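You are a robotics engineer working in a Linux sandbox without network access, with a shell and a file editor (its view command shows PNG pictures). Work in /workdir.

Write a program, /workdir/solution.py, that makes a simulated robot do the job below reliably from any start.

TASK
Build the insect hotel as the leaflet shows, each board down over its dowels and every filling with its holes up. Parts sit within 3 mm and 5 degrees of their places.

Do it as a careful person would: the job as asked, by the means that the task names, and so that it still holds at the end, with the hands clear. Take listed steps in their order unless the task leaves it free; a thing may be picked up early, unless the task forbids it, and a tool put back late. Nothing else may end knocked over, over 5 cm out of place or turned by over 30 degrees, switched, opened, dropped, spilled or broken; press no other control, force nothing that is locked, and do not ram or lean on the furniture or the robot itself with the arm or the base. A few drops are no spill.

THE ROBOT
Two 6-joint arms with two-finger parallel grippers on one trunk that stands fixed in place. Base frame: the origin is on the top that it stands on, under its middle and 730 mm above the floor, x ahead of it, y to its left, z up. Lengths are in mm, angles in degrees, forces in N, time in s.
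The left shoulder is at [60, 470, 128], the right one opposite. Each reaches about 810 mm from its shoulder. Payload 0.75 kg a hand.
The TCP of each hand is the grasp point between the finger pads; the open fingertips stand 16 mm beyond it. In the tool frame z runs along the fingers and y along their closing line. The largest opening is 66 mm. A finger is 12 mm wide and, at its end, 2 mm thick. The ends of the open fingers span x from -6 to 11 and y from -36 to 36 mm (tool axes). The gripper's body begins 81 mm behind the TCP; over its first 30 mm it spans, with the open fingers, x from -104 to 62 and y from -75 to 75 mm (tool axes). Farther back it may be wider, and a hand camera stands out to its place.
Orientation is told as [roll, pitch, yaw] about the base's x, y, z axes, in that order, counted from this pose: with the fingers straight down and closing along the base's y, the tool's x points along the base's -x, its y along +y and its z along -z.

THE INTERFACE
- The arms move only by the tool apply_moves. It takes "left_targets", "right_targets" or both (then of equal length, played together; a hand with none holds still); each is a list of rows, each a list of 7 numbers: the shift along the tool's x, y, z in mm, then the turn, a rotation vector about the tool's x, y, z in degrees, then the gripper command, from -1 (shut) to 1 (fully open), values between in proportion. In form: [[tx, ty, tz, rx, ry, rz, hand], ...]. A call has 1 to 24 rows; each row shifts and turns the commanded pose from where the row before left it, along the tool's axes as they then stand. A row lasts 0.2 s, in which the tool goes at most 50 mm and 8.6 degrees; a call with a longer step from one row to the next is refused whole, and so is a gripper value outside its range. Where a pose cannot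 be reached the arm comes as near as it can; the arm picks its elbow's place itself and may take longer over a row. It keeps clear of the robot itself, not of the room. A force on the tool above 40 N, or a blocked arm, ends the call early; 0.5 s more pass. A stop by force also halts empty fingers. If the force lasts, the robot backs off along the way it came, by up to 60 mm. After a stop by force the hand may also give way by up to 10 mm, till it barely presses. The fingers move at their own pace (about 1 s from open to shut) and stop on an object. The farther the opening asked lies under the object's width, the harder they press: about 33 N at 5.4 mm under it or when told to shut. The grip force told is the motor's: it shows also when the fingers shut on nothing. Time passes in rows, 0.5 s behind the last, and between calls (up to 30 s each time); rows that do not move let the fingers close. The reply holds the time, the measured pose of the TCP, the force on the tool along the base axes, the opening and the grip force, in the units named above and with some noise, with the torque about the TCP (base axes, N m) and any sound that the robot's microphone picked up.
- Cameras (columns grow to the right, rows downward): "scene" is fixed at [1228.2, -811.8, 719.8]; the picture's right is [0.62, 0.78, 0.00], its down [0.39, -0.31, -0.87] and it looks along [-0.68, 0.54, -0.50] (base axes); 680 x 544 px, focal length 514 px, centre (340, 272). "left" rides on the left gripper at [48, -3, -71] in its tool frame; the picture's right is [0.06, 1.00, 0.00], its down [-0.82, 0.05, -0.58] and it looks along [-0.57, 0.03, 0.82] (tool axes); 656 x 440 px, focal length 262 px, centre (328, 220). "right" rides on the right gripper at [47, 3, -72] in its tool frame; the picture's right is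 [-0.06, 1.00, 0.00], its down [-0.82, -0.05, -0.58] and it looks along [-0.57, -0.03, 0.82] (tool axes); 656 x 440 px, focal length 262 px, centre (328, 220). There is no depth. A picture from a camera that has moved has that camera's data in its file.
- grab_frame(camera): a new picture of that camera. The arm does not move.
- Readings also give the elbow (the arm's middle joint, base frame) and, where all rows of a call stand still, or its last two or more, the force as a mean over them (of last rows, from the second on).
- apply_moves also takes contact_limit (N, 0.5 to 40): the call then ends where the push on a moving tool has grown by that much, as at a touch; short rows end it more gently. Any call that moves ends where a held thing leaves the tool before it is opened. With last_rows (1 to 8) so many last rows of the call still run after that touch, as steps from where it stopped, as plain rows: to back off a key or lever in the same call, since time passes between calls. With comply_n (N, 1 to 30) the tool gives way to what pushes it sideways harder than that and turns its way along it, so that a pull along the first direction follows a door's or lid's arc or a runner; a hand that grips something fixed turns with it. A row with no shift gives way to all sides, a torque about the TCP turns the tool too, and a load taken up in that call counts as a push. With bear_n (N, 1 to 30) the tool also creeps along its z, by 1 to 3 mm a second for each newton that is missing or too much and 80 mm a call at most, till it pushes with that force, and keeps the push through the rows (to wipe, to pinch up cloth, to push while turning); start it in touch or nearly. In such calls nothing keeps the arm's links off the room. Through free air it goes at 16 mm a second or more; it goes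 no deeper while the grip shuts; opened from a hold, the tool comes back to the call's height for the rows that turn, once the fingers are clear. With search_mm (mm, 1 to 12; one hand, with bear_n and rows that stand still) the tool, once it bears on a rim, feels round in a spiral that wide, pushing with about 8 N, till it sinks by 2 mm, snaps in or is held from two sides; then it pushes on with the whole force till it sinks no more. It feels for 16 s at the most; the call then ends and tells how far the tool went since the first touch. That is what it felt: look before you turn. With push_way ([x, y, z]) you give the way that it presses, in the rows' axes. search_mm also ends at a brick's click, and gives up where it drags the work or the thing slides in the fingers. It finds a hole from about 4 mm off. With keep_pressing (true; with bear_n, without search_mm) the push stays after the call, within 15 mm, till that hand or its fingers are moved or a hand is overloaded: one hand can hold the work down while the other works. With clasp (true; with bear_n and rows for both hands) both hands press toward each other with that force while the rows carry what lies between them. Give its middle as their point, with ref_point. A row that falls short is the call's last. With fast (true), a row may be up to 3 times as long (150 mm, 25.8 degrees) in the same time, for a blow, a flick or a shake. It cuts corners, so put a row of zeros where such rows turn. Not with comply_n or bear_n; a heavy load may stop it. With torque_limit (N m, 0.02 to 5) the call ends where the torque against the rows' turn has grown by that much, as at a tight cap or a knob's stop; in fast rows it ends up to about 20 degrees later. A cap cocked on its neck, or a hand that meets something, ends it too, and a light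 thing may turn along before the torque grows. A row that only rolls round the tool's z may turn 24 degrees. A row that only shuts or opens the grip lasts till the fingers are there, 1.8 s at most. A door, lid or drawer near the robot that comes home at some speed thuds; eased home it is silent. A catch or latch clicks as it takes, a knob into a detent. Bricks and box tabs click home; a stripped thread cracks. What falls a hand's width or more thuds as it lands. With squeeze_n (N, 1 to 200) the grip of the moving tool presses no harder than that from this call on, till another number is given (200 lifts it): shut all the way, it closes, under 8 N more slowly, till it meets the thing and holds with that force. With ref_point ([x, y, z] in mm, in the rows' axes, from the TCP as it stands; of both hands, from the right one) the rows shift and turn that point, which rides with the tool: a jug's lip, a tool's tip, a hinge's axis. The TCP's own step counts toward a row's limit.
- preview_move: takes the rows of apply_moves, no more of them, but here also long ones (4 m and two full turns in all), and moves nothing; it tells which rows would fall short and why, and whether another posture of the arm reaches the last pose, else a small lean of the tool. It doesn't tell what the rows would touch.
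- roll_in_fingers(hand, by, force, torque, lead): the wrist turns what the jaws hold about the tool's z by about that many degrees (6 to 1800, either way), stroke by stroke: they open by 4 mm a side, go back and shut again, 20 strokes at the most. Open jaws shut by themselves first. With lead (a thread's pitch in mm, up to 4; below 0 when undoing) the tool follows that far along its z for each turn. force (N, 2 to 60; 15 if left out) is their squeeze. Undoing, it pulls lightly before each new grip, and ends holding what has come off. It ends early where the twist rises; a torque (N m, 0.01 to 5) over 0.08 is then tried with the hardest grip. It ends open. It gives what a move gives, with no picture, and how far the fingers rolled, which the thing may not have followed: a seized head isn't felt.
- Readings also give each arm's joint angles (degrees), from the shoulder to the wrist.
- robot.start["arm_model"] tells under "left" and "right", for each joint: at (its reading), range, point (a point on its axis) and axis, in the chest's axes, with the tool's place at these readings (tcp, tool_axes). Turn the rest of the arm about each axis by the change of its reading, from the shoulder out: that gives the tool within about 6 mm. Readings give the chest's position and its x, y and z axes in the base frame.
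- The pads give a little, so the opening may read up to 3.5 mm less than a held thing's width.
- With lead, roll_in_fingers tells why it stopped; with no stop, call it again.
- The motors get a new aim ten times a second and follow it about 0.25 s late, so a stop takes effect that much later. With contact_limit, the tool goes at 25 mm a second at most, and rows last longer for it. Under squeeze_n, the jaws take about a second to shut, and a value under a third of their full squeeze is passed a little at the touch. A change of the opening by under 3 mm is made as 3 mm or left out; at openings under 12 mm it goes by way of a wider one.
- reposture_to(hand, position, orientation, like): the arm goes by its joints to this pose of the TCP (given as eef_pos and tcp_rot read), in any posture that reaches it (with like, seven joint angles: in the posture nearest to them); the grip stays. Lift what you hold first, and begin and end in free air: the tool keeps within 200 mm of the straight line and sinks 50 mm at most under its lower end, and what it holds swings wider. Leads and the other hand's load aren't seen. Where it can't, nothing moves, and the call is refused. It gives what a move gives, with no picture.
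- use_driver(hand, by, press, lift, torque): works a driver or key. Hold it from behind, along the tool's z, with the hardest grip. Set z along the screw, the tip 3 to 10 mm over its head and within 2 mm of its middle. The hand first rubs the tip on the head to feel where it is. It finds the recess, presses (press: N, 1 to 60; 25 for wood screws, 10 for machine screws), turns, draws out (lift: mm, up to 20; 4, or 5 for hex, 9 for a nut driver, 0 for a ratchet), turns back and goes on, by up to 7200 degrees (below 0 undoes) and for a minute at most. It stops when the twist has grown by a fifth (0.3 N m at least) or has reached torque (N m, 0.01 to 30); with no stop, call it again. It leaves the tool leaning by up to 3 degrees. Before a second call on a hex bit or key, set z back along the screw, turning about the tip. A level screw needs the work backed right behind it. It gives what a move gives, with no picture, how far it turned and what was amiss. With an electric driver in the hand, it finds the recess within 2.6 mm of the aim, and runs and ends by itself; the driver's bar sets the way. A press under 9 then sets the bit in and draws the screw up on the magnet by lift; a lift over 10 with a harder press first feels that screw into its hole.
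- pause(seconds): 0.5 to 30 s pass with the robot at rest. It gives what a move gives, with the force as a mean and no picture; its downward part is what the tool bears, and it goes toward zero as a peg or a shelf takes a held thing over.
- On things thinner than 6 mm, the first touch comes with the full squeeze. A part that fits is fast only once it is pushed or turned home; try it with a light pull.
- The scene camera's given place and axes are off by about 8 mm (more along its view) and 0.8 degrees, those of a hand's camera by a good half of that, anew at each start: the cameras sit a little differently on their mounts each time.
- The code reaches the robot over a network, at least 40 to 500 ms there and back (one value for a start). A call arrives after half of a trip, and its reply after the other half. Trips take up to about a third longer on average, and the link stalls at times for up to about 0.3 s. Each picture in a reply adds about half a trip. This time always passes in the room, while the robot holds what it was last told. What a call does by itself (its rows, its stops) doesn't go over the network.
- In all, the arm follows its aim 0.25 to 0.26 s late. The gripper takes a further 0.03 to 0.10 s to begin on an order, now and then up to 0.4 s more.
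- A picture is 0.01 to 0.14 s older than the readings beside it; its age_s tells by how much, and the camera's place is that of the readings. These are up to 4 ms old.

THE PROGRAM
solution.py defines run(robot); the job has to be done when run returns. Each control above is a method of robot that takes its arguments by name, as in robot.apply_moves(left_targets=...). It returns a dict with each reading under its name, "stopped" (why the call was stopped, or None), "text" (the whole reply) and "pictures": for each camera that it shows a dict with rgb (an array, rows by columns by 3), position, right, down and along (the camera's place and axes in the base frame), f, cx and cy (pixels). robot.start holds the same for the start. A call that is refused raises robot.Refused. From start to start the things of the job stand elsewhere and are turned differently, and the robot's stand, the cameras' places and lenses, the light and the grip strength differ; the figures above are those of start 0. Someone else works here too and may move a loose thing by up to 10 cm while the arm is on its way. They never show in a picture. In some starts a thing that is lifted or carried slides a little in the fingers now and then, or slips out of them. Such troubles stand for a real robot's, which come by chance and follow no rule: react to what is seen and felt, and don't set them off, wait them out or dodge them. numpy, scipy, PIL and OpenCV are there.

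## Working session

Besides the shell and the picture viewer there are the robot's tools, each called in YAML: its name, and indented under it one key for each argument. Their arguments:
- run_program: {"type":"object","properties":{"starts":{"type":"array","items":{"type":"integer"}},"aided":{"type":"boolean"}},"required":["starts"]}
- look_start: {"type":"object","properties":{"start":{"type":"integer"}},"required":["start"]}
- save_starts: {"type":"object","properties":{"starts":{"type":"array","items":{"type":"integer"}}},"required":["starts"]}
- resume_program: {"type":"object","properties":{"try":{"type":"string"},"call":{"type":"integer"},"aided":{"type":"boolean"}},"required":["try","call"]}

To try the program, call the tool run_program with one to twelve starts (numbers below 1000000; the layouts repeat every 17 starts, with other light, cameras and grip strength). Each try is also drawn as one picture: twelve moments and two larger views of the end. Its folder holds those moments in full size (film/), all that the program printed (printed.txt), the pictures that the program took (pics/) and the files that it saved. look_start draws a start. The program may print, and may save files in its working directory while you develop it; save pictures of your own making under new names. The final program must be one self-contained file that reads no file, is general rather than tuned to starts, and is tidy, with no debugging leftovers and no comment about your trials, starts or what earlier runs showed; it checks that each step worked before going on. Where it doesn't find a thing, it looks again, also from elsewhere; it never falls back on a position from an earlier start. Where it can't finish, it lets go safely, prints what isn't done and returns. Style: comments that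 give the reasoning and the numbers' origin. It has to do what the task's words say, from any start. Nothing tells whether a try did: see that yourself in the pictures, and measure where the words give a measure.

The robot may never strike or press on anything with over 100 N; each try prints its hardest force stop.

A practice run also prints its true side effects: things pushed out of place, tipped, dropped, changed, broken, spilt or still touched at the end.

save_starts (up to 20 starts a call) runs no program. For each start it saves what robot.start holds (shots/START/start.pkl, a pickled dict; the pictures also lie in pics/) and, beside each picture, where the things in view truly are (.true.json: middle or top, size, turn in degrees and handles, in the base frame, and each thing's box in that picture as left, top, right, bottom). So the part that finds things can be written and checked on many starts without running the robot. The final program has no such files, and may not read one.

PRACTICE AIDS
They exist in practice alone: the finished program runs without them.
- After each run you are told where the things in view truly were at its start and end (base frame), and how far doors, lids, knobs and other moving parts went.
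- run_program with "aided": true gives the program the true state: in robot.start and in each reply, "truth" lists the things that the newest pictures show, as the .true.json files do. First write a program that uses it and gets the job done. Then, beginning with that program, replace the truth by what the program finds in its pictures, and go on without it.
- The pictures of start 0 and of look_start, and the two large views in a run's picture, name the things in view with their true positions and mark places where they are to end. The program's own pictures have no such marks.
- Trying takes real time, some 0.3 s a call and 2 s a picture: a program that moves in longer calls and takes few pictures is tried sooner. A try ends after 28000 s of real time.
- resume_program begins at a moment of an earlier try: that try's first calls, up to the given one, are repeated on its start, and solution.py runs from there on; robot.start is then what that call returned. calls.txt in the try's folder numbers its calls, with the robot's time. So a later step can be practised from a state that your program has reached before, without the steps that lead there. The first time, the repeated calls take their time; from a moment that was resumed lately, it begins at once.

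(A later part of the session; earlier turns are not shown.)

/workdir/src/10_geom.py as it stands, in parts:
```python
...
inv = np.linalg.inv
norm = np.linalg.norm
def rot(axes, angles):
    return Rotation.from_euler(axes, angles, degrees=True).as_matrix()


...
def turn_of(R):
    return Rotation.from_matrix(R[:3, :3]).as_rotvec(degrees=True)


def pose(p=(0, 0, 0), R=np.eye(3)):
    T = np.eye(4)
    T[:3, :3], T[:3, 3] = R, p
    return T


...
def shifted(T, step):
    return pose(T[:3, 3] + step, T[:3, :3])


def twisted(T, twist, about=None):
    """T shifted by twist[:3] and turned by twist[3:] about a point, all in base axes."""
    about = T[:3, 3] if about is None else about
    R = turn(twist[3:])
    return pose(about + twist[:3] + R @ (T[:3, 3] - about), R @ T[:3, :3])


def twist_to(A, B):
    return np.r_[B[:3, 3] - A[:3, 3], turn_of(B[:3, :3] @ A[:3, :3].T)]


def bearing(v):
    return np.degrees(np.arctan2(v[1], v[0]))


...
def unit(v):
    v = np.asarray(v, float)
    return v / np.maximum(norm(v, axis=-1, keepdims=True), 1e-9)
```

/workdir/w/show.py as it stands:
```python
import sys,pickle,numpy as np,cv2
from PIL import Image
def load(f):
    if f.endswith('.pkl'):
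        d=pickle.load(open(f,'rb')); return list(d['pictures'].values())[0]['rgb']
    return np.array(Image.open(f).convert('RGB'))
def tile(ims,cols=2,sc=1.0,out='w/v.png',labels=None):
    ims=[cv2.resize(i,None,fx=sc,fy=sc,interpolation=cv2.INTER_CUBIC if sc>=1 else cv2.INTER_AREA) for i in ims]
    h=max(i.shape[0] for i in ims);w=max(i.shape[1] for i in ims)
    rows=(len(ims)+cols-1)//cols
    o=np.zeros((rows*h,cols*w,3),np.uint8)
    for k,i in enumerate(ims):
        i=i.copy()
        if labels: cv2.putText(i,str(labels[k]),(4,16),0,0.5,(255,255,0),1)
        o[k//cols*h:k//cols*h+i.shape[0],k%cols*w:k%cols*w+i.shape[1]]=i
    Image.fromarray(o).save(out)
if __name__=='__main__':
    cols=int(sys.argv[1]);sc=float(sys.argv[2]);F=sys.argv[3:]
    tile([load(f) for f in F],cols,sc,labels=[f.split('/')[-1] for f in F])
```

View /workdir/w/v.png

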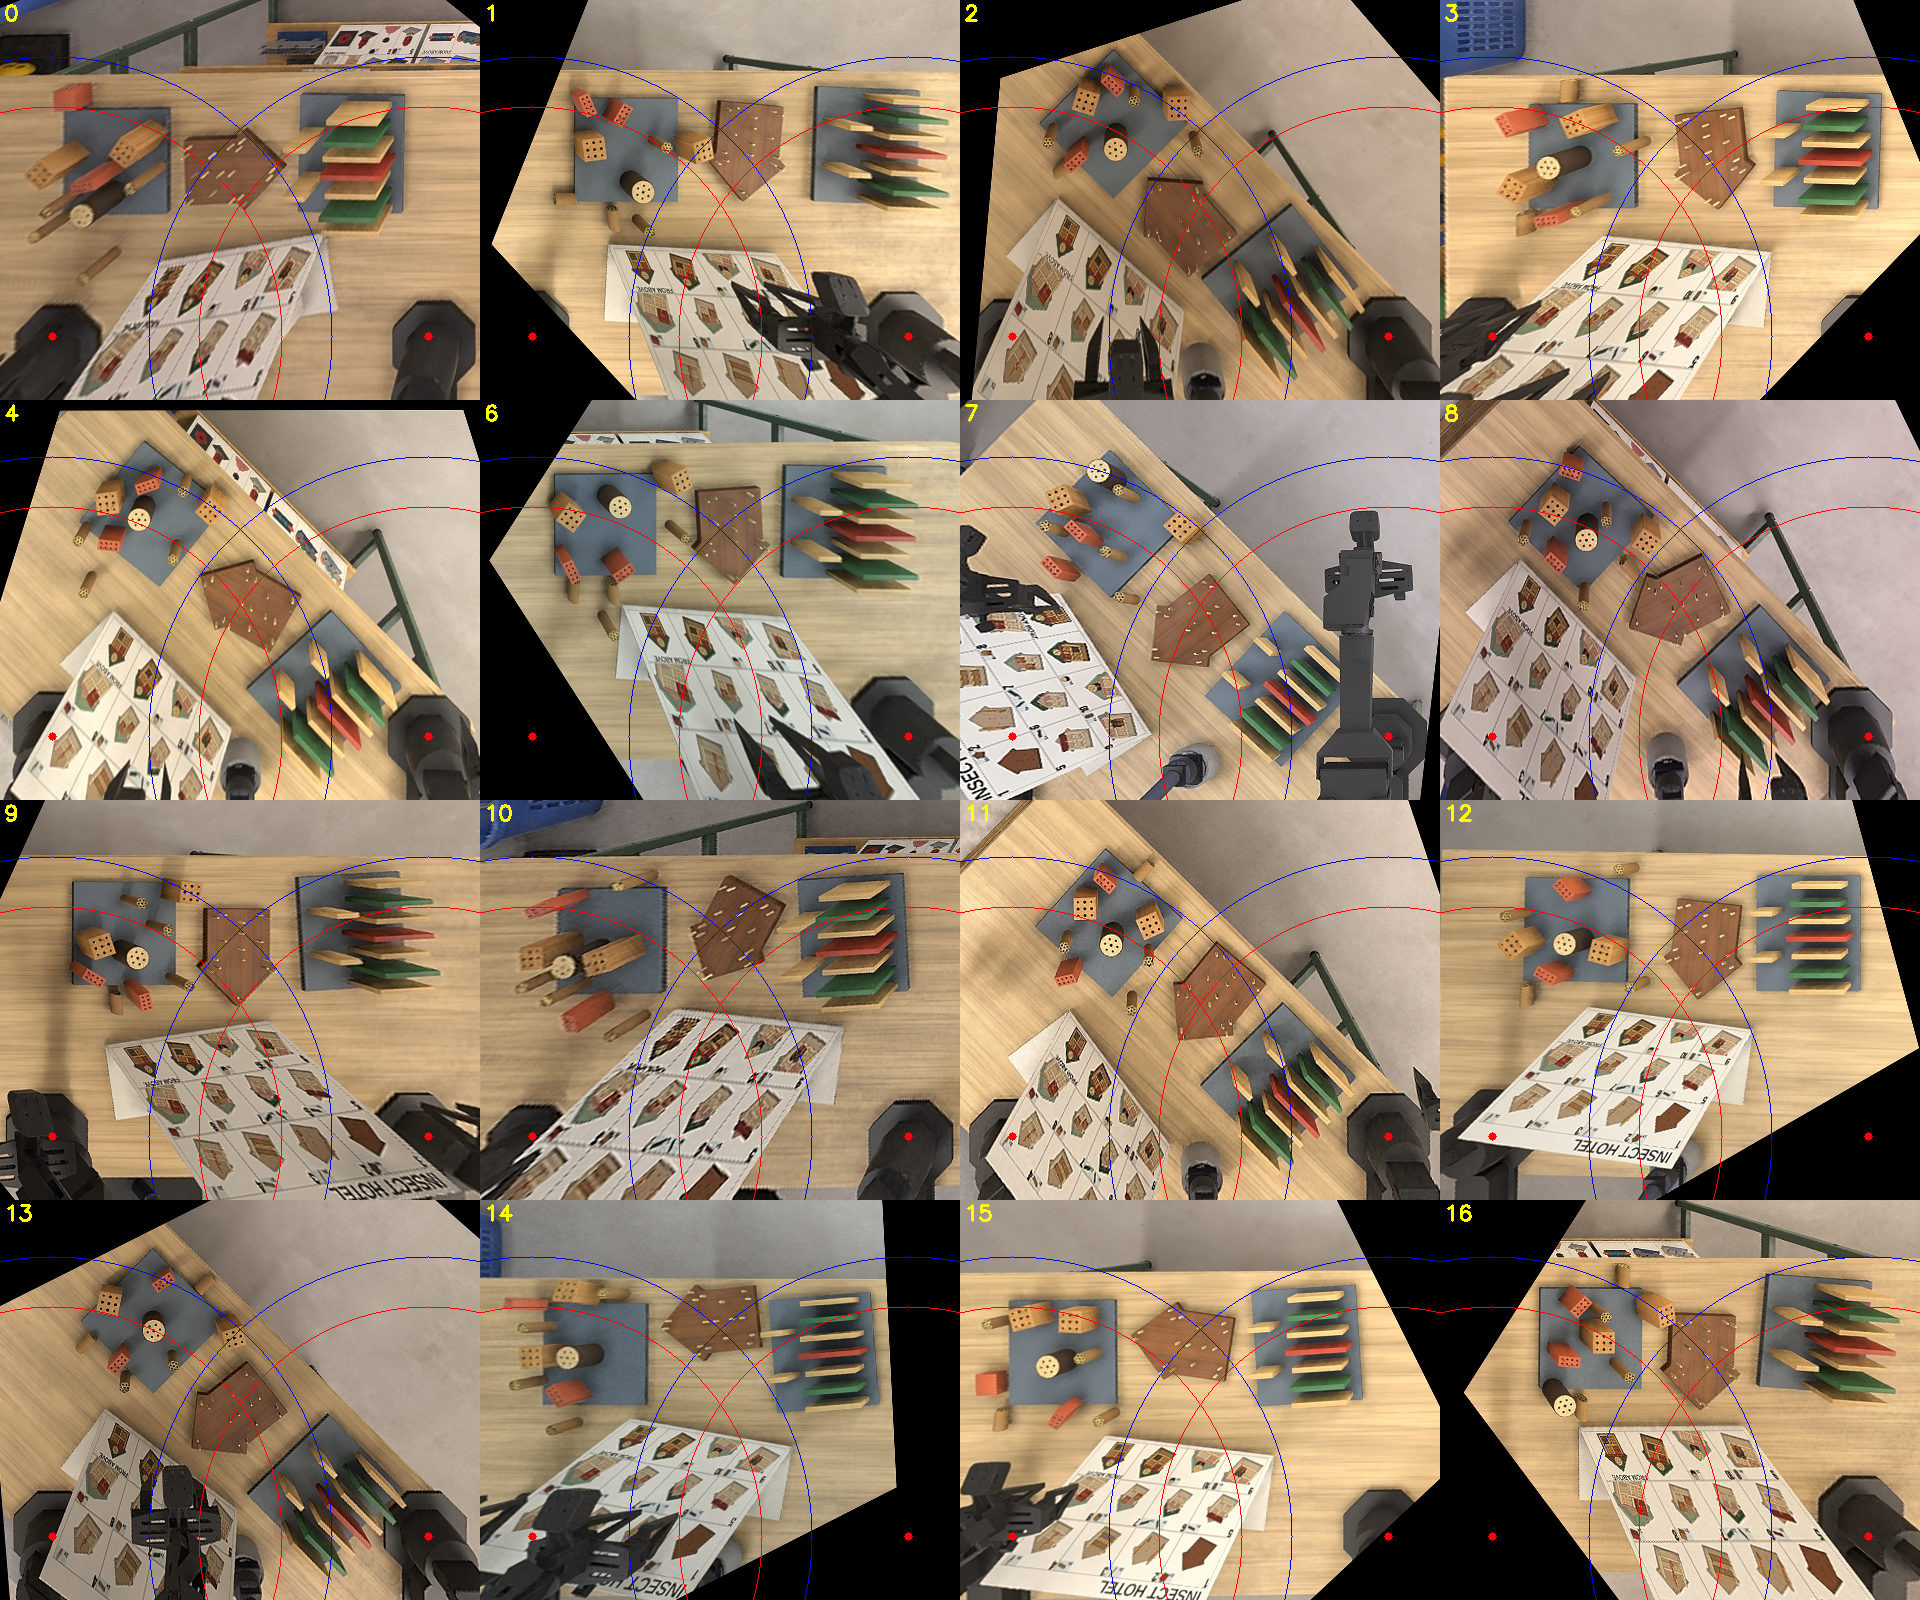

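```bash
cd /workdir; cat > src/20_arm.py <<'E'


# ---------------------------------------------------------------------------------------------
# The arms
# ---------------------------------------------------------------------------------------------

SHOULDER = {'left': np.array([60.0, 470, 128]), 'right': np.array([60.0, -470, 128])}
# Link lengths, as in robot.start["arm_model"]; the upper arm is cranked by 60 mm.
UPPER, FORE, HAND = np.hypot(300, 60), 300.0, 199.8
CRANK = np.degrees(np.arctan2(60, 300))
DOWN = np.diag([-1.0, 1, -1])
# Friction lets each joint trail its command by about this much, whichever way it turns.
PLAY = np.array([0.22, 1.25, 0.55, 0.35, 0.45, 0.3])
MOUNT = {'left': pose((47.4, -2.7, -71.1), rot('ZXZ', (-93.45, 35.06, 180))),
         'right': pose((47.7, 2.8, -72.2), rot('ZXZ', (-86.55, 35.06, 180)))}
WIDE = 66.0


class Trouble(Exception):
    """A step did not work."""


def limb(side, q):
    """Elbow, wrist and tool pose at these joint angles."""
    R = rot('ZY', (q[0], q[1] + CRANK))
    elbow = SHOULDER[side] + UPPER * R[:, 2]
    R = rot('ZY', (q[0], q[1] + q[2]))
    wrist = elbow + FORE * R[:, 2]
    R = R @ rot('ZYZ', q[3:])
    return elbow, wrist, pose(wrist + HAND * R[:, 2], R)


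def joints(side, T):
    """Joint angles for a tool pose, elbow up; a pose out of reach gives the stretched arm."""
    w = T[:3, 3] - HAND * T[:3, 2] - SHOULDER[side]
    d = np.clip(norm(w), 50, UPPER + FORE - 0.1)
    drop = np.degrees(np.arctan2(norm(w[:2]), w[2]))
    upper = drop - np.degrees(np.arccos((UPPER**2 + d * d - FORE**2) / (2 * UPPER * d)))
    fore = drop + np.degrees(np.arccos((FORE**2 + d * d - UPPER**2) / (2 * FORE * d)))
    R = rot('ZY', (bearing(w), fore)).T @ T[:3, :3]
    return np.array([bearing(w), upper - CRANK, fore - upper + CRANK, bearing(R[:, 2]),
                     np.degrees(np.arccos(np.clip(R[2, 2], -1, 1))), bearing((-R[2, 0], R[2, 1]))])


def tool(heading, tilt=0.0, roll=0.0):
    """Tool axes: the fingers close across the heading and lean towards it by tilt."""
    return rot('ZXY', (heading, roll, 180 - tilt))


class Arm:
    """One arm, moved in true coordinates: its readings are corrected by what its camera saw."""

    def __init__(self, robot, side):
        self.robot, self.side = robot, side
        self.offsets = np.zeros(6)          # true joint angles minus read ones
        self.mount = MOUNT[side].copy()     # true place of the camera on the tool
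        self.balance = np.zeros(3)          # this camera's colour cast
        self.way = np.zeros(6)              # the way in which each joint turned last
        self.gap = WIDE                     # commanded opening
        self.read(robot.start)
        self.aim = self.q.copy()            # commanded joint angles
        told = camera_pose(robot.start['pictures'][side])
        self.told_mount = inv(limb(side, self.q)[2]) @ told

    def read(self, reply):
        # The pose is told ten times as finely as the joint angles, so they are derived from it.
        R = rot('xyz', reply[self.side + '_tcp_rot']) @ DOWN
        self.q = joints(self.side, pose(reply[self.side + '_eef_pos'], R))
        self.opening = reply[self.side + '_opening']
        self.squeeze = reply[self.side + '_finger_force']
        self.force = np.array(reply[self.side + '_ft_force'])

    def pose_at(self, q):
        return limb(self.side, q + self.offsets)[2]

    def joints_for(self, T):
        return joints(self.side, T) - self.offsets

    @property
    def T(self):
        return self.pose_at(self.q)

    def send(self, aims, step=45.0, **options):
        """Command these joint angles one after the other; tells why the arm stopped, if it did."""
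        rows, here = [], limb(self.side, self.aim)[2]
        for aim in aims:
            size = twist_to(here, limb(self.side, aim)[2])
            parts = int(max(norm(size[:3]) / step, norm(size[3:]) / 7.5, abs(aim - self.aim).max() / 9)) + 1
            for q in np.linspace(self.aim, aim, parts + 1)[1:]:
                there = limb(self.side, q)[2]
                move = inv(here) @ there
                rows.append([*map(float, move[:3, 3]), *map(float, turn_of(move)), 2 * self.gap / WIDE - 1])
                here = there
            self.aim = np.array(aim)
        for first in range(0, len(rows), 24):
            reply = self.robot.apply_moves(**{self.side + '_targets': rows[first:first + 24]}, **options)
            self.read(reply)
            if reply['stopped']:
                self.way[:] = 0
                self.aim = self.q.copy()
                return reply['stopped']

    def follow(self, path, rest=1, free=True, **options):
        """Lead the joints along a path, commanding each ahead by its play."""
        aims, last = [], self.q
        lead = self.aim - self.q if not free else PLAY * self.way
        for q in path:
            self.way = np.where(abs(q - last) > 0.02, np.sign(q - last), self.way)
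            if abs(PLAY * self.way - lead).max() > 0.1 and not aims:
                aims.append(last + PLAY * self.way)
            aims.append(q + PLAY * self.way)
            last = q
        stopped = self.send(aims + aims[-1:] * rest, **options)
        # Rows are relative, so the command is tied to the reading again whenever the arm is free.
        self.aim = self.q + PLAY * self.way
        return stopped

    def line(self, A, B, step=30.0):
        twist = twist_to(A, B)
        n = int(max(norm(twist[:3]) / step, norm(twist[3:]) / 6)) + 1
        return [self.joints_for(twisted(A, twist * (i + 1) / n)) for i in range(n)]

    def swing(self, A, B):
        a, b = self.joints_for(A), self.joints_for(B)
        twist = twist_to(A, B)
        n = int(max(norm(twist[:3]) / 38, norm(twist[3:]) / 6.5, abs(b - a).max() / 8)) + 1
        return list(np.linspace(a, b, n + 1)[1:])

    def look(self):
        picture = self.robot.grab_frame(camera=self.side)['pictures'][self.side]
        return picture, joints(self.side, camera_pose(picture) @ inv(self.told_mount))


def camera_pose(picture):
    axes = np.array([picture['right'], picture['down'], picture['along']], float).T
    return pose(picture['position'], Rotation.from_matrix(axes).as_matrix())
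E
cat > w/p1.py <<'E'

import pickle,time
np.set_printoptions(suppress=True,precision=1,linewidth=170)
def aimcam(side,target,dist,swing,pitch,spin=0):
    # camera looks at target from azimuth (bearing+swing), pitch from vertical
    b=bearing(np.array(target)-SHOULDER[side])+swing
    R=tool(b,pitch-35-8)@rot('z',spin)
    d=R@MOUNT[side][:3,:3]@unit([0,-0.14,1])
    return pose(np.array(target)-dist*d-R@MOUNT[side][:3,3],R)
def reach(side,T): return norm(T[:3,3]-HAND*T[:3,2]-SHOULDER[side])
def run(robot):
    tr=robot.start['truth'];tr=tr['things'] if isinstance(tr,dict) else tr
    pos=lambda n:np.mean([t['centre'] for t in tr if n in t['name']],0)
    back=pos('back');rack=pos('ceiling');fill=(pos('block')+pos('brick'))/2
    D=[]
    def shot(a,T,name):
        for k in range(40):
            if reach(a.side,T)>585: T=shifted(T,-8*unit((T[:3,3]-SHOULDER[a.side])*[1,1,0]))
        s=a.follow(a.swing(a.T,T),rest=2);q0=a.q.copy();e=twist_to(T,a.T)
        pic,q=a.look();D.append((name,a.side,pic,q,a.told_mount))
        print(name,a.side[0],T[:3,3].round(),'err',e,'creep',twist_to(a.pose_at(q0),a.pose_at(q))[:3],s or '')
    for side in('right','left'):
        a=Arm(robot,side)
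        T=a.T;up=shifted(T,(330-T[2,3])*Z)
        while reach(side,up)>585: up=shifted(up,-8*unit((T[:3,3]-SHOULDER[a.side])*[1,1,0]))
        a.follow(a.line(T,up))
        b=bearing(np.array([470,0,0])-SHOULDER[side])
        over=pose(SHOULDER[side]*[1,1,0]+rot('z',b)@[400,0,330],tool(b,-8))
        shot(a,over,'over')
        if side=='right':
            for k,(d,s,p,sp) in enumerate([(260,0,45,0),(220,40,45,0),(220,-35,50,0),(190,0,55,30),(330,0,55,-25),(200,0,35,0)]): shot(a,aimcam(side,back,d,s,p,sp),f'cal{k}')
            for k,(d,s,p) in enumerate([(280,0,25),(260,55,30),(260,-45,30)]): shot(a,aimcam(side,rack,d,s,p),f'rack{k}')
            shot(a,pose((330,-520,250),tool(-10)),'park')
        else:
            for k,(d,s,p,sp) in enumerate([(400,0,35,0),(400,30,35,0)]): shot(a,aimcam(side,back,d,s,p,sp),f'cal{k}')
            for k,(d,s,p) in enumerate([(400,0,30),(400,35,35),(400,-35,35)]): shot(a,aimcam(side,fill,d,s,p),f'fill{k}')
    pickle.dump((D,tr),open('D.pk','wb'))
E
cat src/10_geom.py src/20_arm.py w/p1.py > solution.py
```

```text
(no output)
```

run_program:
  starts: [1,2]
  aided: true

```text
start 1: the program ran to its end; ended at 58 s after 36 calls; force stops 0; side effects: none; picture: runs/006_start1/film.png
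truly, at the start (base frame, mm): hotel back board middle [515.0, -78.0, 12.0], turned 85.0 degrees; hotel side board middle [573.0, -426.0, 37.0], turned 88.0 degrees; hotel side board middle [405.0, -420.0, 37.0], turned 88.0 degrees; hotel cross board middle [489.0, -423.0, 37.0], turned 88.0 degrees; hotel cross board middle [657.0, -429.0, 37.0], turned 88.0 degrees; hotel divider middle [596.0, -294.0, 37.0], turned 88.0 degrees; hotel divider middle [486.0, -290.0, 37.0], turned 88.0 degrees; hotel ceiling board middle [531.0, -424.0, 37.0], turned 88.0 degrees; long roof board middle [447.0, -421.0, 41.0], turned 88.0 degrees; short roof board middle [615.0, -427.0, 41.0], turned 88.0 degrees; drilled nest block middle [538.0, 75.0, 31.0], turned 101.0 degrees; drilled nest block middle [542.0, 331.0, 34.0], turned 97.0 degrees; clay nest brick middle [646.0, 347.0, 34.0], turned -156.0 degrees; clay nest brick middle [623.0, 264.0, 34.0], turned 150.0 degrees; reed bundle middle [352.0, 261.0, 13.0], turned -83.0 degrees; reed bundle middle [546.0, 160.0, 34.0], turned -97.0 degrees
truly, at the end (base frame, mm): hotel back board middle [515.0, -78.0, 12.0], turned 85.0 degrees; hotel side board middle [573.0, -426.0, 37.0], turned 88.0 degrees; hotel side board middle [405.0, -420.0, 37.0], turned 88.0 degrees; hotel cross board middle [489.0, -423.0, 37.0], turned 88.0 degrees; hotel cross board middle [657.0, -429.0, 37.0], turned 88.0 degrees; hotel divider middle [596.0, -294.0, 37.0], turned 88.0 degrees; hotel divider middle [486.0, -290.0, 37.0], turned 88.0 degrees; hotel ceiling board middle [531.0, -424.0, 37.0], turned 88.0 degrees; long roof board middle [447.0, -421.0, 41.0], turned 88.0 degrees; short roof board middle [615.0, -427.0, 41.0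], turned 88.0 degrees; drilled nest block middle [538.0, 75.0, 31.0], turned 101.0 degrees; drilled nest block middle [542.0, 331.0, 34.0], turned 97.0 degrees; clay nest brick middle [646.0, 347.0, 34.0], turned -156.0 degrees; clay nest brick middle [623.0, 264.0, 34.0], turned 150.0 degrees; reed bundle middle [352.0, 261.0, 13.0], turned -83.0 degrees; reed bundle middle [546.0, 160.0, 34.0], turned -97.0 degrees
over r [ 318. -175.  330.] err [  0.9   4.6 -10.7  -2.5   0.1  -0.2] creep [-0.1 -0.1  0.3] 
cal0 r [ 455. -124.  169.] err [ 0.8  1.5 -1.4  0.4  0.3 -0.3] creep [-0.  -0.3  0.1] 
cal1 r [ 496. -138.  134.] err [ 2.9  1.5  0.5  0.3 -0.1  0.3] creep [0.3 0.2 0.4] 
cal2 r [448. -81. 128.] err [-2.2 -0.4 -3.  -0.9 -0.4  0.3] creep [0.1 0.2 0.6] 
cal3 r [462. -96. 100.] err [-1.2 -1.5  1.3  0.3  0.5 -0.5] creep [-0.  -0.1  0.1] 
cal4 r [ 434. -197.  209.] err [-0.8 -1.9  1.7  0.4  0.3  0.5] creep [ 0.6 -0.1  0.1] 
cal5 r [ 456. -126.  123.] err [ 3.6  1.3 -1.  -0.7 -0.7 -0.3] creep [-0.  -0.2  0.4] 
rack0 r [ 502. -422.  230.] err [ 0.1 -2.5 -7.1  1.5  1.1 -0.3] creep [-0.4 -0.3  0.5] 
rack1 r [ 511. -450.  208.] err [ 1.8  0.5  2.9 -0.3 -0.7  0.4] creep [0.2 0.  0.4] 
rack2 r [ 508. -400.  208.] err [-0.7 -1.3  0.4  0.2  0.5 -0.2] creep [-0.1  0.2  0.3] 
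park r [ 330. -520.  250.] err [-2.4 -1.6  2.8 -0.1 -1.5  0.2] creep [-0.2  0.2  0. ] 
over l [318. 175. 330.] err [-0.2  2.6  3.1 -0.4 -0.3  0. ] creep [ 0.6 -0.2  0.1] 
cal0 l [318. 150. 313.] err [ 3.3 -4.6 -2.4 -0.4  0.   0. ] creep [ 0.5 -0.6  0.3] 
cal1 l [296. 130. 313.] err [-3.   1.5  1.6 -0.  -0.3 -0.2] creep [0.3 0.1 0.2] 
fill0 l [397. 325. 341.] err [-21.6 -75.5 -10.   -1.3  -4.    1.1] creep [0.5 0.6 0.1] 
fill1 l [407. 276. 334.] err [-0.3 -2.1 -6.9  0.3  1.6 -0.3] creep [-0.   0.2  0.3] 
fill2 l [438. 356. 334.] err [-3.   2.8  3.   0.1 -0.3  0. ] creep [ 0.9 -0.6  0.3]

start 2: the program ran to its end; ended at 63 s after 36 calls; force stops 0; side effects: none; picture: runs/006_start2/film.png
truly, at the start (base frame, mm): hotel back board middle [369.0, 51.0, 12.0], turned -49.0 degrees; hotel side board middle [198.0, -256.0, 37.0], turned 39.0 degrees; hotel side board middle [92.0, -126.0, 37.0], turned 39.0 degrees; hotel cross board middle [145.0, -191.0, 37.0], turned 39.0 degrees; hotel cross board middle [251.0, -321.0, 37.0], turned 39.0 degrees; hotel divider middle [312.0, -187.0, 37.0], turned 39.0 degrees; hotel divider middle [242.0, -101.0, 37.0], turned 39.0 degrees; hotel ceiling board middle [171.0, -224.0, 37.0], turned 39.0 degrees; long roof board middle [118.0, -159.0, 41.0], turned 39.0 degrees; short roof board middle [225.0, -289.0, 41.0], turned 39.0 degrees; drilled nest block middle [664.0, 65.0, 31.0], turned 88.0 degrees; drilled nest block middle [684.0, 277.0, 34.0], turned 162.0 degrees; clay nest brick middle [722.0, 216.0, 34.0], turned 46.0 degrees; clay nest brick middle [546.0, 301.0, 34.0], turned 130.0 degrees; reed bundle middle [686.0, 165.0, 34.0], turned -79.0 degrees; reed bundle middle [563.0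, 16.0, 25.0], turned 170.0 degrees
truly, at the end (base frame, mm): hotel back board middle [369.0, 51.0, 12.0], turned -49.0 degrees; hotel side board middle [198.0, -256.0, 37.0], turned 39.0 degrees; hotel side board middle [92.0, -126.0, 37.0], turned 39.0 degrees; hotel cross board middle [145.0, -191.0, 37.0], turned 39.0 degrees; hotel cross board middle [251.0, -321.0, 37.0], turned 39.0 degrees; hotel divider middle [312.0, -187.0, 37.0], turned 39.0 degrees; hotel divider middle [242.0, -101.0, 37.0], turned 39.0 degrees; hotel ceiling board middle [171.0, -224.0, 37.0], turned 39.0 degrees; long roof board middle [118.0, -159.0, 41.0], turned 39.0 degrees; short roof board middle [225.0, -289.0, 41.0], turned 39.0 degrees; drilled nest block middle [664.0, 65.0, 31.0], turned 88.0 degrees; drilled nest block middle [684.0, 277.0, 34.0], turned 162.0 degrees; clay nest brick middle [722.0, 216.0, 34.0], turned 46.0 degrees; clay nest brick middle [546.0, 301.0, 34.0], turned 130.0 degrees; reed bundle middle [686.0, 165.0, 34.0], turned -79.0 degrees; reed bundle middle [563.0, 16.0, 25.0], turned 170.0 degrees
over r [ 318. -175.  330.] err [ 1.2  3.2 -3.7 -1.5 -0.4 -0.4] creep [-0.4  0.1  0.4] 
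cal0 r [327. -12. 169.] err [-2.1  2.3 -1.6  0.1 -0.1  0.2] creep [-0.3 -0.  -0. ] 
cal1 r [366. -19. 134.] err [ 3.2 -0.5  0.4  0.3 -0.2  0.1] creep [-0.5 -0.1  0.3] 
cal2 r [307.  26. 128.] err [-0.9 -0.2 -2.1 -0.6 -0.3  0.1] creep [0.1 0.2 0.1] 
cal3 r [324.  17. 100.] err [-0.2 -0.4  0.1  0.3  0.2  0.1] creep [0.  0.4 0.3] 
cal4 r [330. -88. 209.] err [-1.7 -2.4  2.2  0.1  0.3 -0.1] creep [-1.  -0.3  0.1] 
cal5 r [324. -20. 123.] err [ 1.1  1.8 -0.6 -0.3 -0.3 -0.1] creep [-0.3  0.2  0.2] 
rack0 r [ 158. -241.  230.] err [-1.4 -2.   2.6  0.8 -0.2 -0.1] creep [-0.5 -0.2 -0. ] 
rack1 r [ 184. -254.  208.] err [ 2.6  0.7  1.2  0.4 -0.8  0.5] creep [-0.7 -0.5 -0.1] 
rack2 r [ 139. -232.  208.] err [-0.7  0.3 -3.1 -1.1  0.9 -0.5] creep [0.1 0.  0.2] 
park r [ 330. -520.  250.] err [ 0.4 -1.1 -0.7  1.3 -0.5  0.3] creep [0.6 0.  0.2] 
over l [318. 175. 330.] err [-3.6  1.1  1.   0.2 -0.2 -0.5] creep [-1.1  0.   0.1] 
cal0 l [298. 134. 313.] err [ 2.7 -4.5 -0.9 -0.5 -0.2  0.7] creep [-0.9 -0.2 -0.3] 
cal1 l [264. 109. 313.] err [-1.   1.3  0.4  0.1 -0.  -0.3] creep [-0.3 -0.1 -0.2] 
fill0 l [399. 318. 341.] err [ -50.2 -115.1  -10.9   -1.4   -4.5   -0.6] creep [-0.7 -0.1  0. ] 
fill1 l [404. 278. 334.] err [-2.   2.4 -6.6  0.3  1.9  0.3] creep [-0.1  0.3  0.1] 
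fill2 l [439. 343. 334.] err [ 2.1  0.8  0.3  0.3 -0.4  0.1] creep [-1.4  0.2  0.1]
```

```bash
cd /workdir; sed -n 28,34p runs/006_start1/calls.txt | cut -c1-900; ls runs/006_start1 runs/006_start1/pics | head -30; python3 - <<'E'
import pickle,sys
sys.path.insert(0,'w');import show
D,tr=pickle.load(open('runs/006_start2/D.pk','rb'))
show.tile([d[2]['rgb'] for d in D if d[0] in('over','cal0','cal1','rack0','rack1','fill1','fill2')][:9],3,0.8,labels=[d[0]+d[1] for d in D if d[0] in('over','cal0','cal1','rack0','rack1','fill1','fill2')])
E
```

```text
28 46.6 s grab_frame
29 49.0 s apply_moves
30 49.2 s grab_frame
31 51.0 s apply_moves
32 51.2 s grab_frame
33 53.9 s apply_moves
34 54.1 s grab_frame
runs/006_start1:
D.pk
calls.txt
film
film.png
pics
printed.txt
solution.py

runs/006_start1/pics:
000_left.json
000_left.png
000_right.json
000_right.png
000_scene.json
000_scene.png
004_right.json
004_right.png
006_right.json
006_right.png
009_right.json
009_right.png
011_right.json
011_right.png
014_right.json
014_right.png
016_right.json
016_right.png
019_right.json
019_right.png
```

View /workdir/w/v.png

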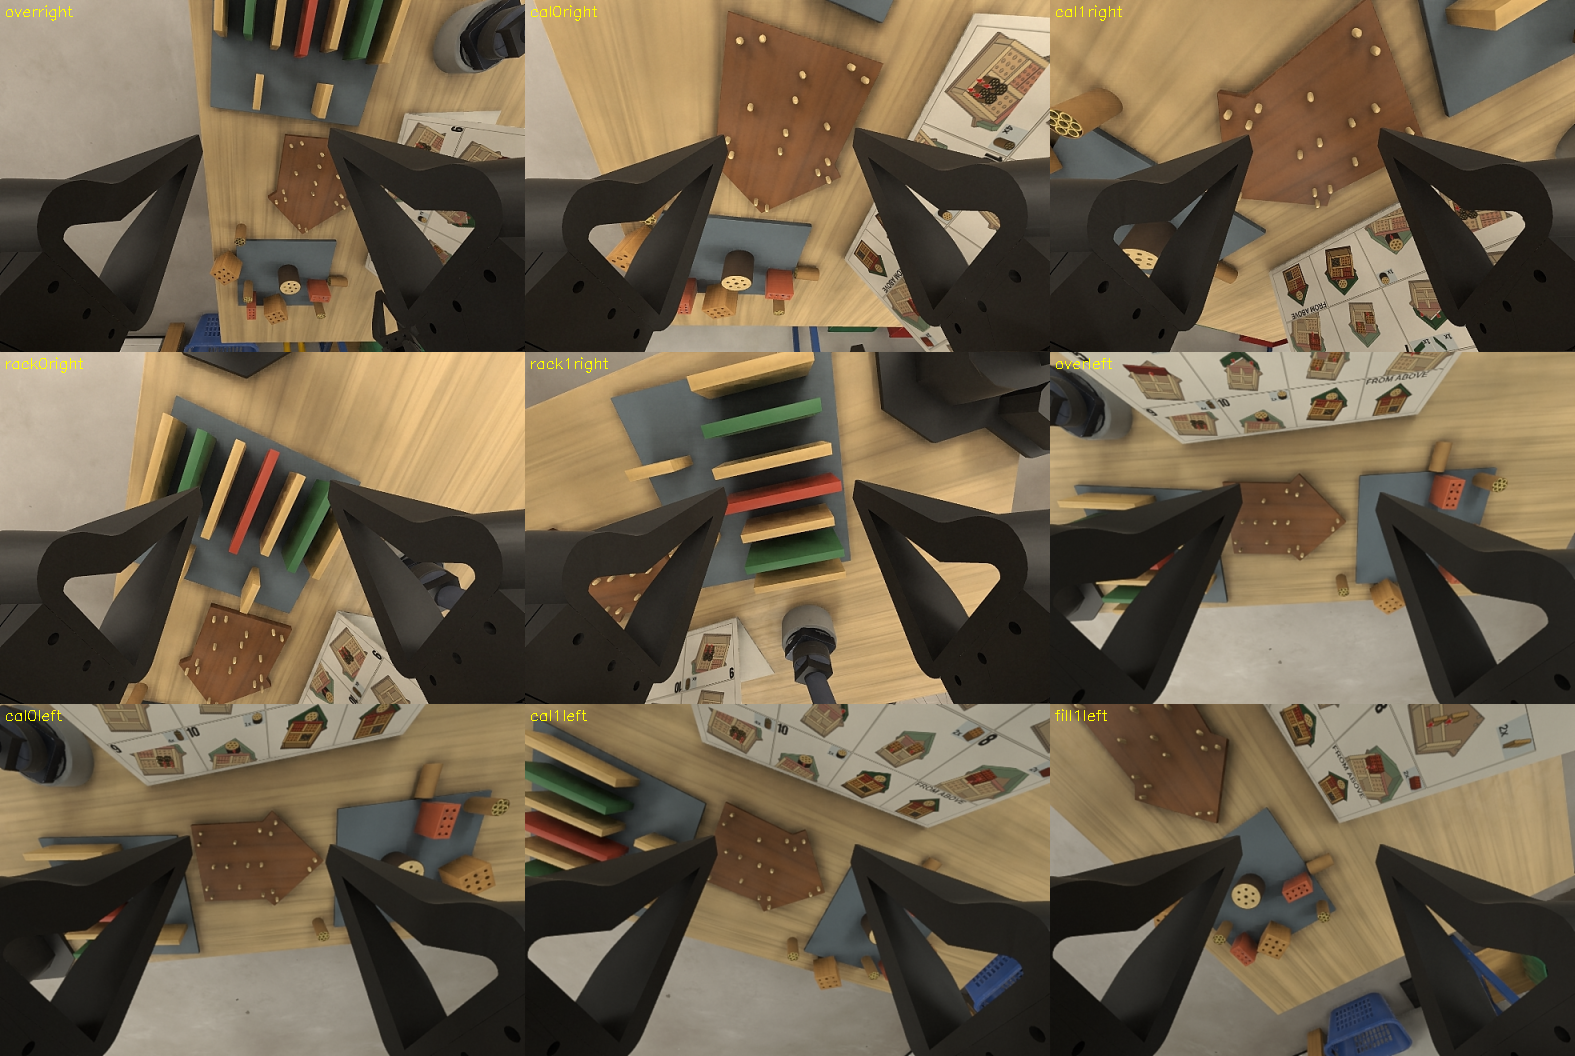

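```bash
cd /workdir; cat > w/p2.py <<'E'

import pickle,time
np.set_printoptions(suppress=True,precision=1,linewidth=170)
def reach(side,T): return norm(T[:3,3]-HAND*T[:3,2]-SHOULDER[side])
class Spy:
    def __init__(s,r): s.r=r;s.start=r.start;s.last=None
    def __getattr__(s,n):
        def f(**k):
            s.last=getattr(s.r,n)(**k);return s.last
        return f
def run(robot):
    robot=Spy(robot)
    a=Arm(robot,'left')
    D,tr=pickle.load(open('/workdir/runs/006_start2/D.pk','rb'))
    q=[d[3] for d in D if d[0]=='fill0'][0]
    print(a.q,q)
    b=bearing(np.array([660,200,0])-SHOULDER['left'])
    T=pose((399,318,341),tool(b,30-43));print(a.joints_for(T),reach('left',T))
    a.follow(a.swing(a.T,T),rest=2);print(robot.last['text'][:700])
    a.follow(a.swing(a.T,T),rest=2);print(twist_to(T,a.T))
    for r,z,t in[(450,300,0),(500,220,0),(560,170,10),(620,150,25),(660,130,35),(700,120,45)]:
        T=pose(SHOULDER['left']*[1,1,0]+rot('z',b)@[r,0,z],tool(b,t))
        s=a.follow(a.swing(a.T,T));print(r,round(reach('left',T)),a.q,twist_to(T,a.T),a.force,s)
        robot.grab_frame(camera='scene')
E
cat src/10_geom.py src/20_arm.py w/p2.py > solution.py
```

```text
(no output)
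```

resume_program:
  try: "006_start2"
  call: 29
  aided: true

```text
start 2: the program crashed; ended at 53 s after 0 calls; force stops 0; side effects: none; picture: runs/007_start2/film.png
truly, at the start (base frame, mm): hotel back board middle [369.0, 51.0, 12.0], turned -49.0 degrees; hotel side board middle [198.0, -256.0, 37.0], turned 39.0 degrees; hotel side board middle [92.0, -126.0, 37.0], turned 39.0 degrees; hotel cross board middle [145.0, -191.0, 37.0], turned 39.0 degrees; hotel cross board middle [251.0, -321.0, 37.0], turned 39.0 degrees; hotel divider middle [312.0, -187.0, 37.0], turned 39.0 degrees; hotel divider middle [242.0, -101.0, 37.0], turned 39.0 degrees; hotel ceiling board middle [171.0, -224.0, 37.0], turned 39.0 degrees; long roof board middle [118.0, -159.0, 41.0], turned 39.0 degrees; short roof board middle [225.0, -289.0, 41.0], turned 39.0 degrees; drilled nest block middle [664.0, 65.0, 31.0], turned 88.0 degrees; drilled nest block middle [684.0, 277.0, 34.0], turned 162.0 degrees; clay nest brick middle [722.0, 216.0, 34.0], turned 46.0 degrees; clay nest brick middle [546.0, 301.0, 34.0], turned 130.0 degrees; reed bundle middle [686.0, 165.0, 34.0], turned -79.0 degrees; reed bundle middle [563.0, 16.0, 25.0], turned 170.0 degrees
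truly, at the end (base frame, mm): hotel back board middle [369.0, 51.0, 12.0], turned -49.0 degrees; hotel side board middle [198.0, -256.0, 37.0], turned 39.0 degrees; hotel side board middle [92.0, -126.0, 37.0], turned 39.0 degrees; hotel cross board middle [145.0, -191.0, 37.0], turned 39.0 degrees; hotel cross board middle [251.0, -321.0, 37.0], turned 39.0 degrees; hotel divider middle [312.0, -187.0, 37.0], turned 39.0 degrees; hotel divider middle [242.0, -101.0, 37.0], turned 39.0 degrees; hotel ceiling board middle [171.0, -224.0, 37.0], turned 39.0 degrees; long roof board middle [118.0, -159.0, 41.0], turned 39.0 degrees; short roof board middle [225.0, -289.0, 41.0], turned 39.0 degrees; drilled nest block middle [664.0, 65.0, 31.0], turned 88.0 degrees; drilled nest block middle [684.0, 277.0, 34.0], turned 162.0 degrees; clay nest brick middle [722.0, 216.0, 34.0], turned 46.0 degrees; clay nest brick middle [546.0, 301.0, 34.0], turned 130.0 degrees; reed bundle middle [686.0, 165.0, 34.0], turned -79.0 degrees; reed bundle middle [563.0, 16.0, 25.0], turned 170.0 degrees
Traceback (most recent call last):
  File "solution.py", line 216, in run
    a=Arm(robot,'left')
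  File "solution.py", line 129, in __init__
    told = camera_pose(robot.start['pictures'][side])
                       ~~~~~~~~~~~~~~~~~~~~~~~^^^^^^
KeyError: 'left'
```

```bash
cd /workdir; python3 - <<'E'
s=open('w/p2.py').read()
s=s.replace("    a=Arm(robot,'left')\n","    robot.start=dict(robot.start);robot.start['pictures']=robot.grab_frame(camera='left')['pictures']\n    a=Arm(robot,'left')\n")
open('w/p2.py','w').write(s)
E
cat src/10_geom.py src/20_arm.py w/p2.py > solution.py; sed -n 26,31p runs/006_start2/calls.txt
```

```text
26 47.9 s grab_frame
27 49.9 s apply_moves
28 50.2 s grab_frame
29 52.8 s apply_moves
30 53.1 s grab_frame
31 55.2 s apply_moves
```

resume_program:
  try: "006_start2"
  call: 29
  aided: true

```text
start 2: the program ran to its end; ended at 70 s after 15 calls; force stops 0; side effects: ih leaflet is still touched; picture: runs/008_start2/film.png
truly, at the start (base frame, mm): hotel back board middle [369.0, 51.0, 12.0], turned -49.0 degrees; hotel side board middle [198.0, -256.0, 37.0], turned 39.0 degrees; hotel side board middle [92.0, -126.0, 37.0], turned 39.0 degrees; hotel cross board middle [145.0, -191.0, 37.0], turned 39.0 degrees; hotel cross board middle [251.0, -321.0, 37.0], turned 39.0 degrees; hotel divider middle [312.0, -187.0, 37.0], turned 39.0 degrees; hotel divider middle [242.0, -101.0, 37.0], turned 39.0 degrees; hotel ceiling board middle [171.0, -224.0, 37.0], turned 39.0 degrees; long roof board middle [118.0, -159.0, 41.0], turned 39.0 degrees; short roof board middle [225.0, -289.0, 41.0], turned 39.0 degrees; drilled nest block middle [664.0, 65.0, 31.0], turned 88.0 degrees; drilled nest block middle [684.0, 277.0, 34.0], turned 162.0 degrees; clay nest brick middle [722.0, 216.0, 34.0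], turned 46.0 degrees; clay nest brick middle [546.0, 301.0, 34.0], turned 130.0 degrees; reed bundle middle [686.0, 165.0, 34.0], turned -79.0 degrees; reed bundle middle [563.0, 16.0, 25.0], turned 170.0 degrees
truly, at the end (base frame, mm): hotel back board middle [369.0, 51.0, 12.0], turned -49.0 degrees; hotel side board middle [198.0, -256.0, 37.0], turned 39.0 degrees; hotel side board middle [92.0, -126.0, 37.0], turned 39.0 degrees; hotel cross board middle [145.0, -191.0, 37.0], turned 39.0 degrees; hotel cross board middle [251.0, -321.0, 37.0], turned 39.0 degrees; hotel divider middle [312.0, -187.0, 37.0], turned 39.0 degrees; hotel divider middle [242.0, -101.0, 37.0], turned 39.0 degrees; hotel ceiling board middle [171.0, -224.0, 37.0], turned 39.0 degrees; long roof board middle [118.0, -159.0, 41.0], turned 39.0 degrees; short roof board middle [225.0, -289.0, 41.0], turned 39.0 degrees; drilled nest block middle [664.0, 65.0, 31.0], turned 88.0 degrees; drilled nest block middle [684.0, 277.0, 34.0], turned 162.0 degrees; clay nest brick middle [722.0, 216.0, 34.0], turned 46.0 degrees; clay nest brick middle [546.0, 301.0, 34.0], turned 130.0 degrees; reed bundle middle [686.0, 165.0, 34.0], turned -79.0 degrees; reed bundle middle [563.0, 16.0, 25.0], turned 170.0 degrees
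[-58.4  21.   44.5  -5.2 121.1 -36.9] [-41.7  18.8  44.4  -2.6 124.9 -19.2]
[-24.2  18.6  43.1   0.  131.3   0.1] 582.789124988487
clock: 55.2
left_eef_pos: [350.3, 215.6, 337.2]
left_tcp_rot: [-0.5, 8.0, -24.1]
left_ft_force: [6.7, -5.9, 4.5]
left_moment: [-0.21, -0.17, 0.0]
left_opening: 66.1
left_finger_force: 0.0
left_joint angles: [39.9, 17.3, 0.0, 45.3, 3.2, 125.0, 17.4]
left_elbow: [171.9, 376.0, 397.0]
left hand out of reach, approached as far as the arm can: row 5 (row 5: joint 5 at its end (1 is at the shoulder); short by 12.0 mm and 1.0 degrees)
right_eef_pos: [331.6, -521.5, 252.4]
right_tcp_rot: [1.3, -1.1, -9.7]
right_ft_force: [0.4, -0.6, -0.8]
right_moment: [0.04, 0.06, 0.0]
right_opening: 66.1
right_finger_force: 0.1
right_joint angles: [-11.7, -16.2, 0.0, 102.5, 1.4, 92.7, -2.0]
right_elbow: [33.8, -46
[-31.7 -78.6  -9.5  -1.8  -3.5   0.2]
450 584 [-24.3  23.5  43.8   0.2 113.7   0.4] [-1.8  1.4 -4.6  0.6  0.8 -0.4] [-8.1  3.4 -5.2] None
500 579 [-24.1  31.9  45.6  -0.6 103.3  -0.4] [-0.6 -0.4 -3.3 -0.3  0.9  0.4] [-2.7  1.  -0.5] None
560 577 [-24.5  36.3  47.4   0.6  86.4   0.2] [-1.7  0.4 -0.1  0.6 -0.1 -0.4] [-4.2  2.1  0.3] None
620 573 [-24.1  39.4  48.7  -0.6  66.7  -0.4] [ 1.6 -0.9  0.7 -0.7  0.1  0.5] [ 1.7 -0.4  3.1] None
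660 570 [-24.4  42.3  50.7   0.5  51.9   0.7] [ 0.4 -0.6 -0.4  0.8 -0.4 -0.7] [ 1.8 -0.8  1.9] None
700 574 [-24.1  46.9  47.9  -0.6  39.7  -0.6] [ 1.9 -0.1  4.8 -1.2 -0.1  0.7] [ 2.4 -1.4  2.4] None
```

```bash
cd /workdir; ls runs/008_start2/pics | grep png; python3 w/show.py 2 1.0 $(ls runs/008_start2/pics/*scene.png | sed -n '1p;3p;5p;$p')
```

```text
040_left.png
045_scene.png
047_scene.png
049_scene.png
051_scene.png
053_scene.png
055_scene.png
```

View /workdir/w/v.png

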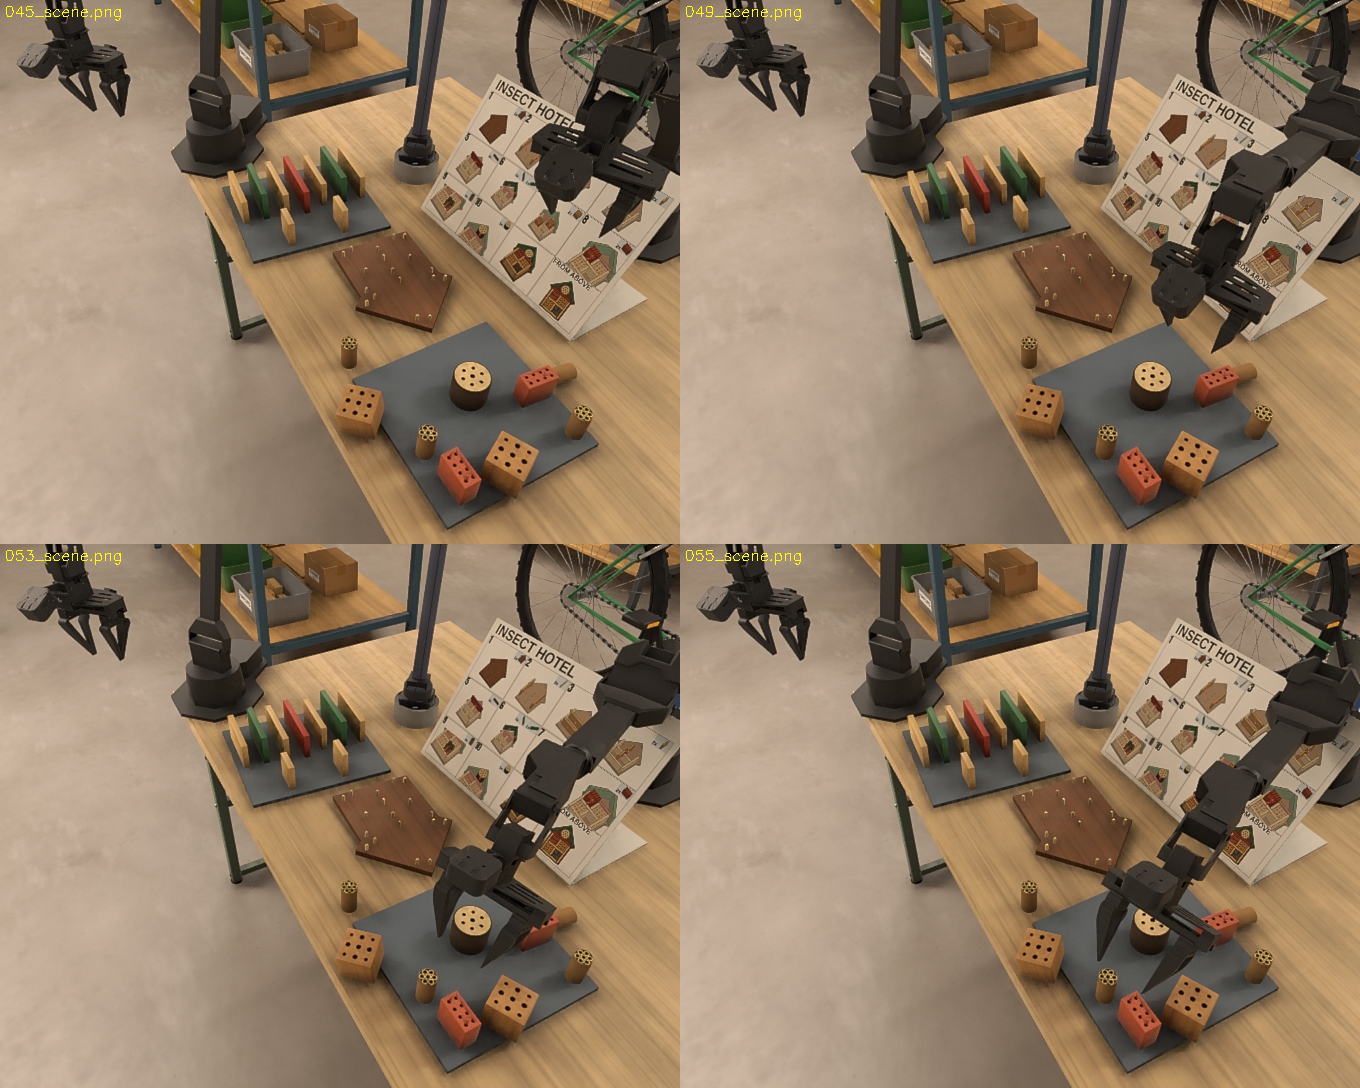

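```bash
cd /workdir; cat > w/lay2.py <<'E'
import json,glob,sys,numpy as np,cv2,pickle
ims=[]
S=4.0
for n in [2,4,7,8,11,13]:
    st=pickle.load(open(f'shots/{n}/start.pkl','rb'))
    im=None
    for cam in('left','right','scene'):
        p=st['pictures'][cam];R=np.array([p['right'],p['down'],p['along']]).T
        xs,ys=np.meshgrid(np.arange(1000,-700,-S),np.arange(1200,-800,-S),indexing='ij')
        P=np.stack([xs,ys,np.full_like(xs,0)],-1)-p['position'];q=P@R
        uv=(q[...,:2]/np.maximum(q[...,2:],1)*p['f']+[p['cx'],p['cy']]).astype('f4')
        i=cv2.remap(p['rgb'],uv,None,cv2.INTER_LINEAR)
        if im is None: im=i
        else: m=i.max(2)>(0 if cam=='scene' else 70);im[m]=i[m]
    def px(x,y): return (int((1200-y)/S),int((1000-x)/S))
    for s in (470,-470): cv2.circle(im,px(60,s),4,(255,0,0),-1)
    for x in range(-600,1000,200):
        for y in range(-800,1200,200): cv2.circle(im,px(x,y),1,(0,255,255),-1)
    cv2.putText(im,str(n),(4,20),0,0.7,(255,255,0),2)
    ims.append(im)
sys.path.insert(0,'w');import show
show.tile(ims,3,1.0)
E
python3 w/lay2.py
```

```text
(no output)
```

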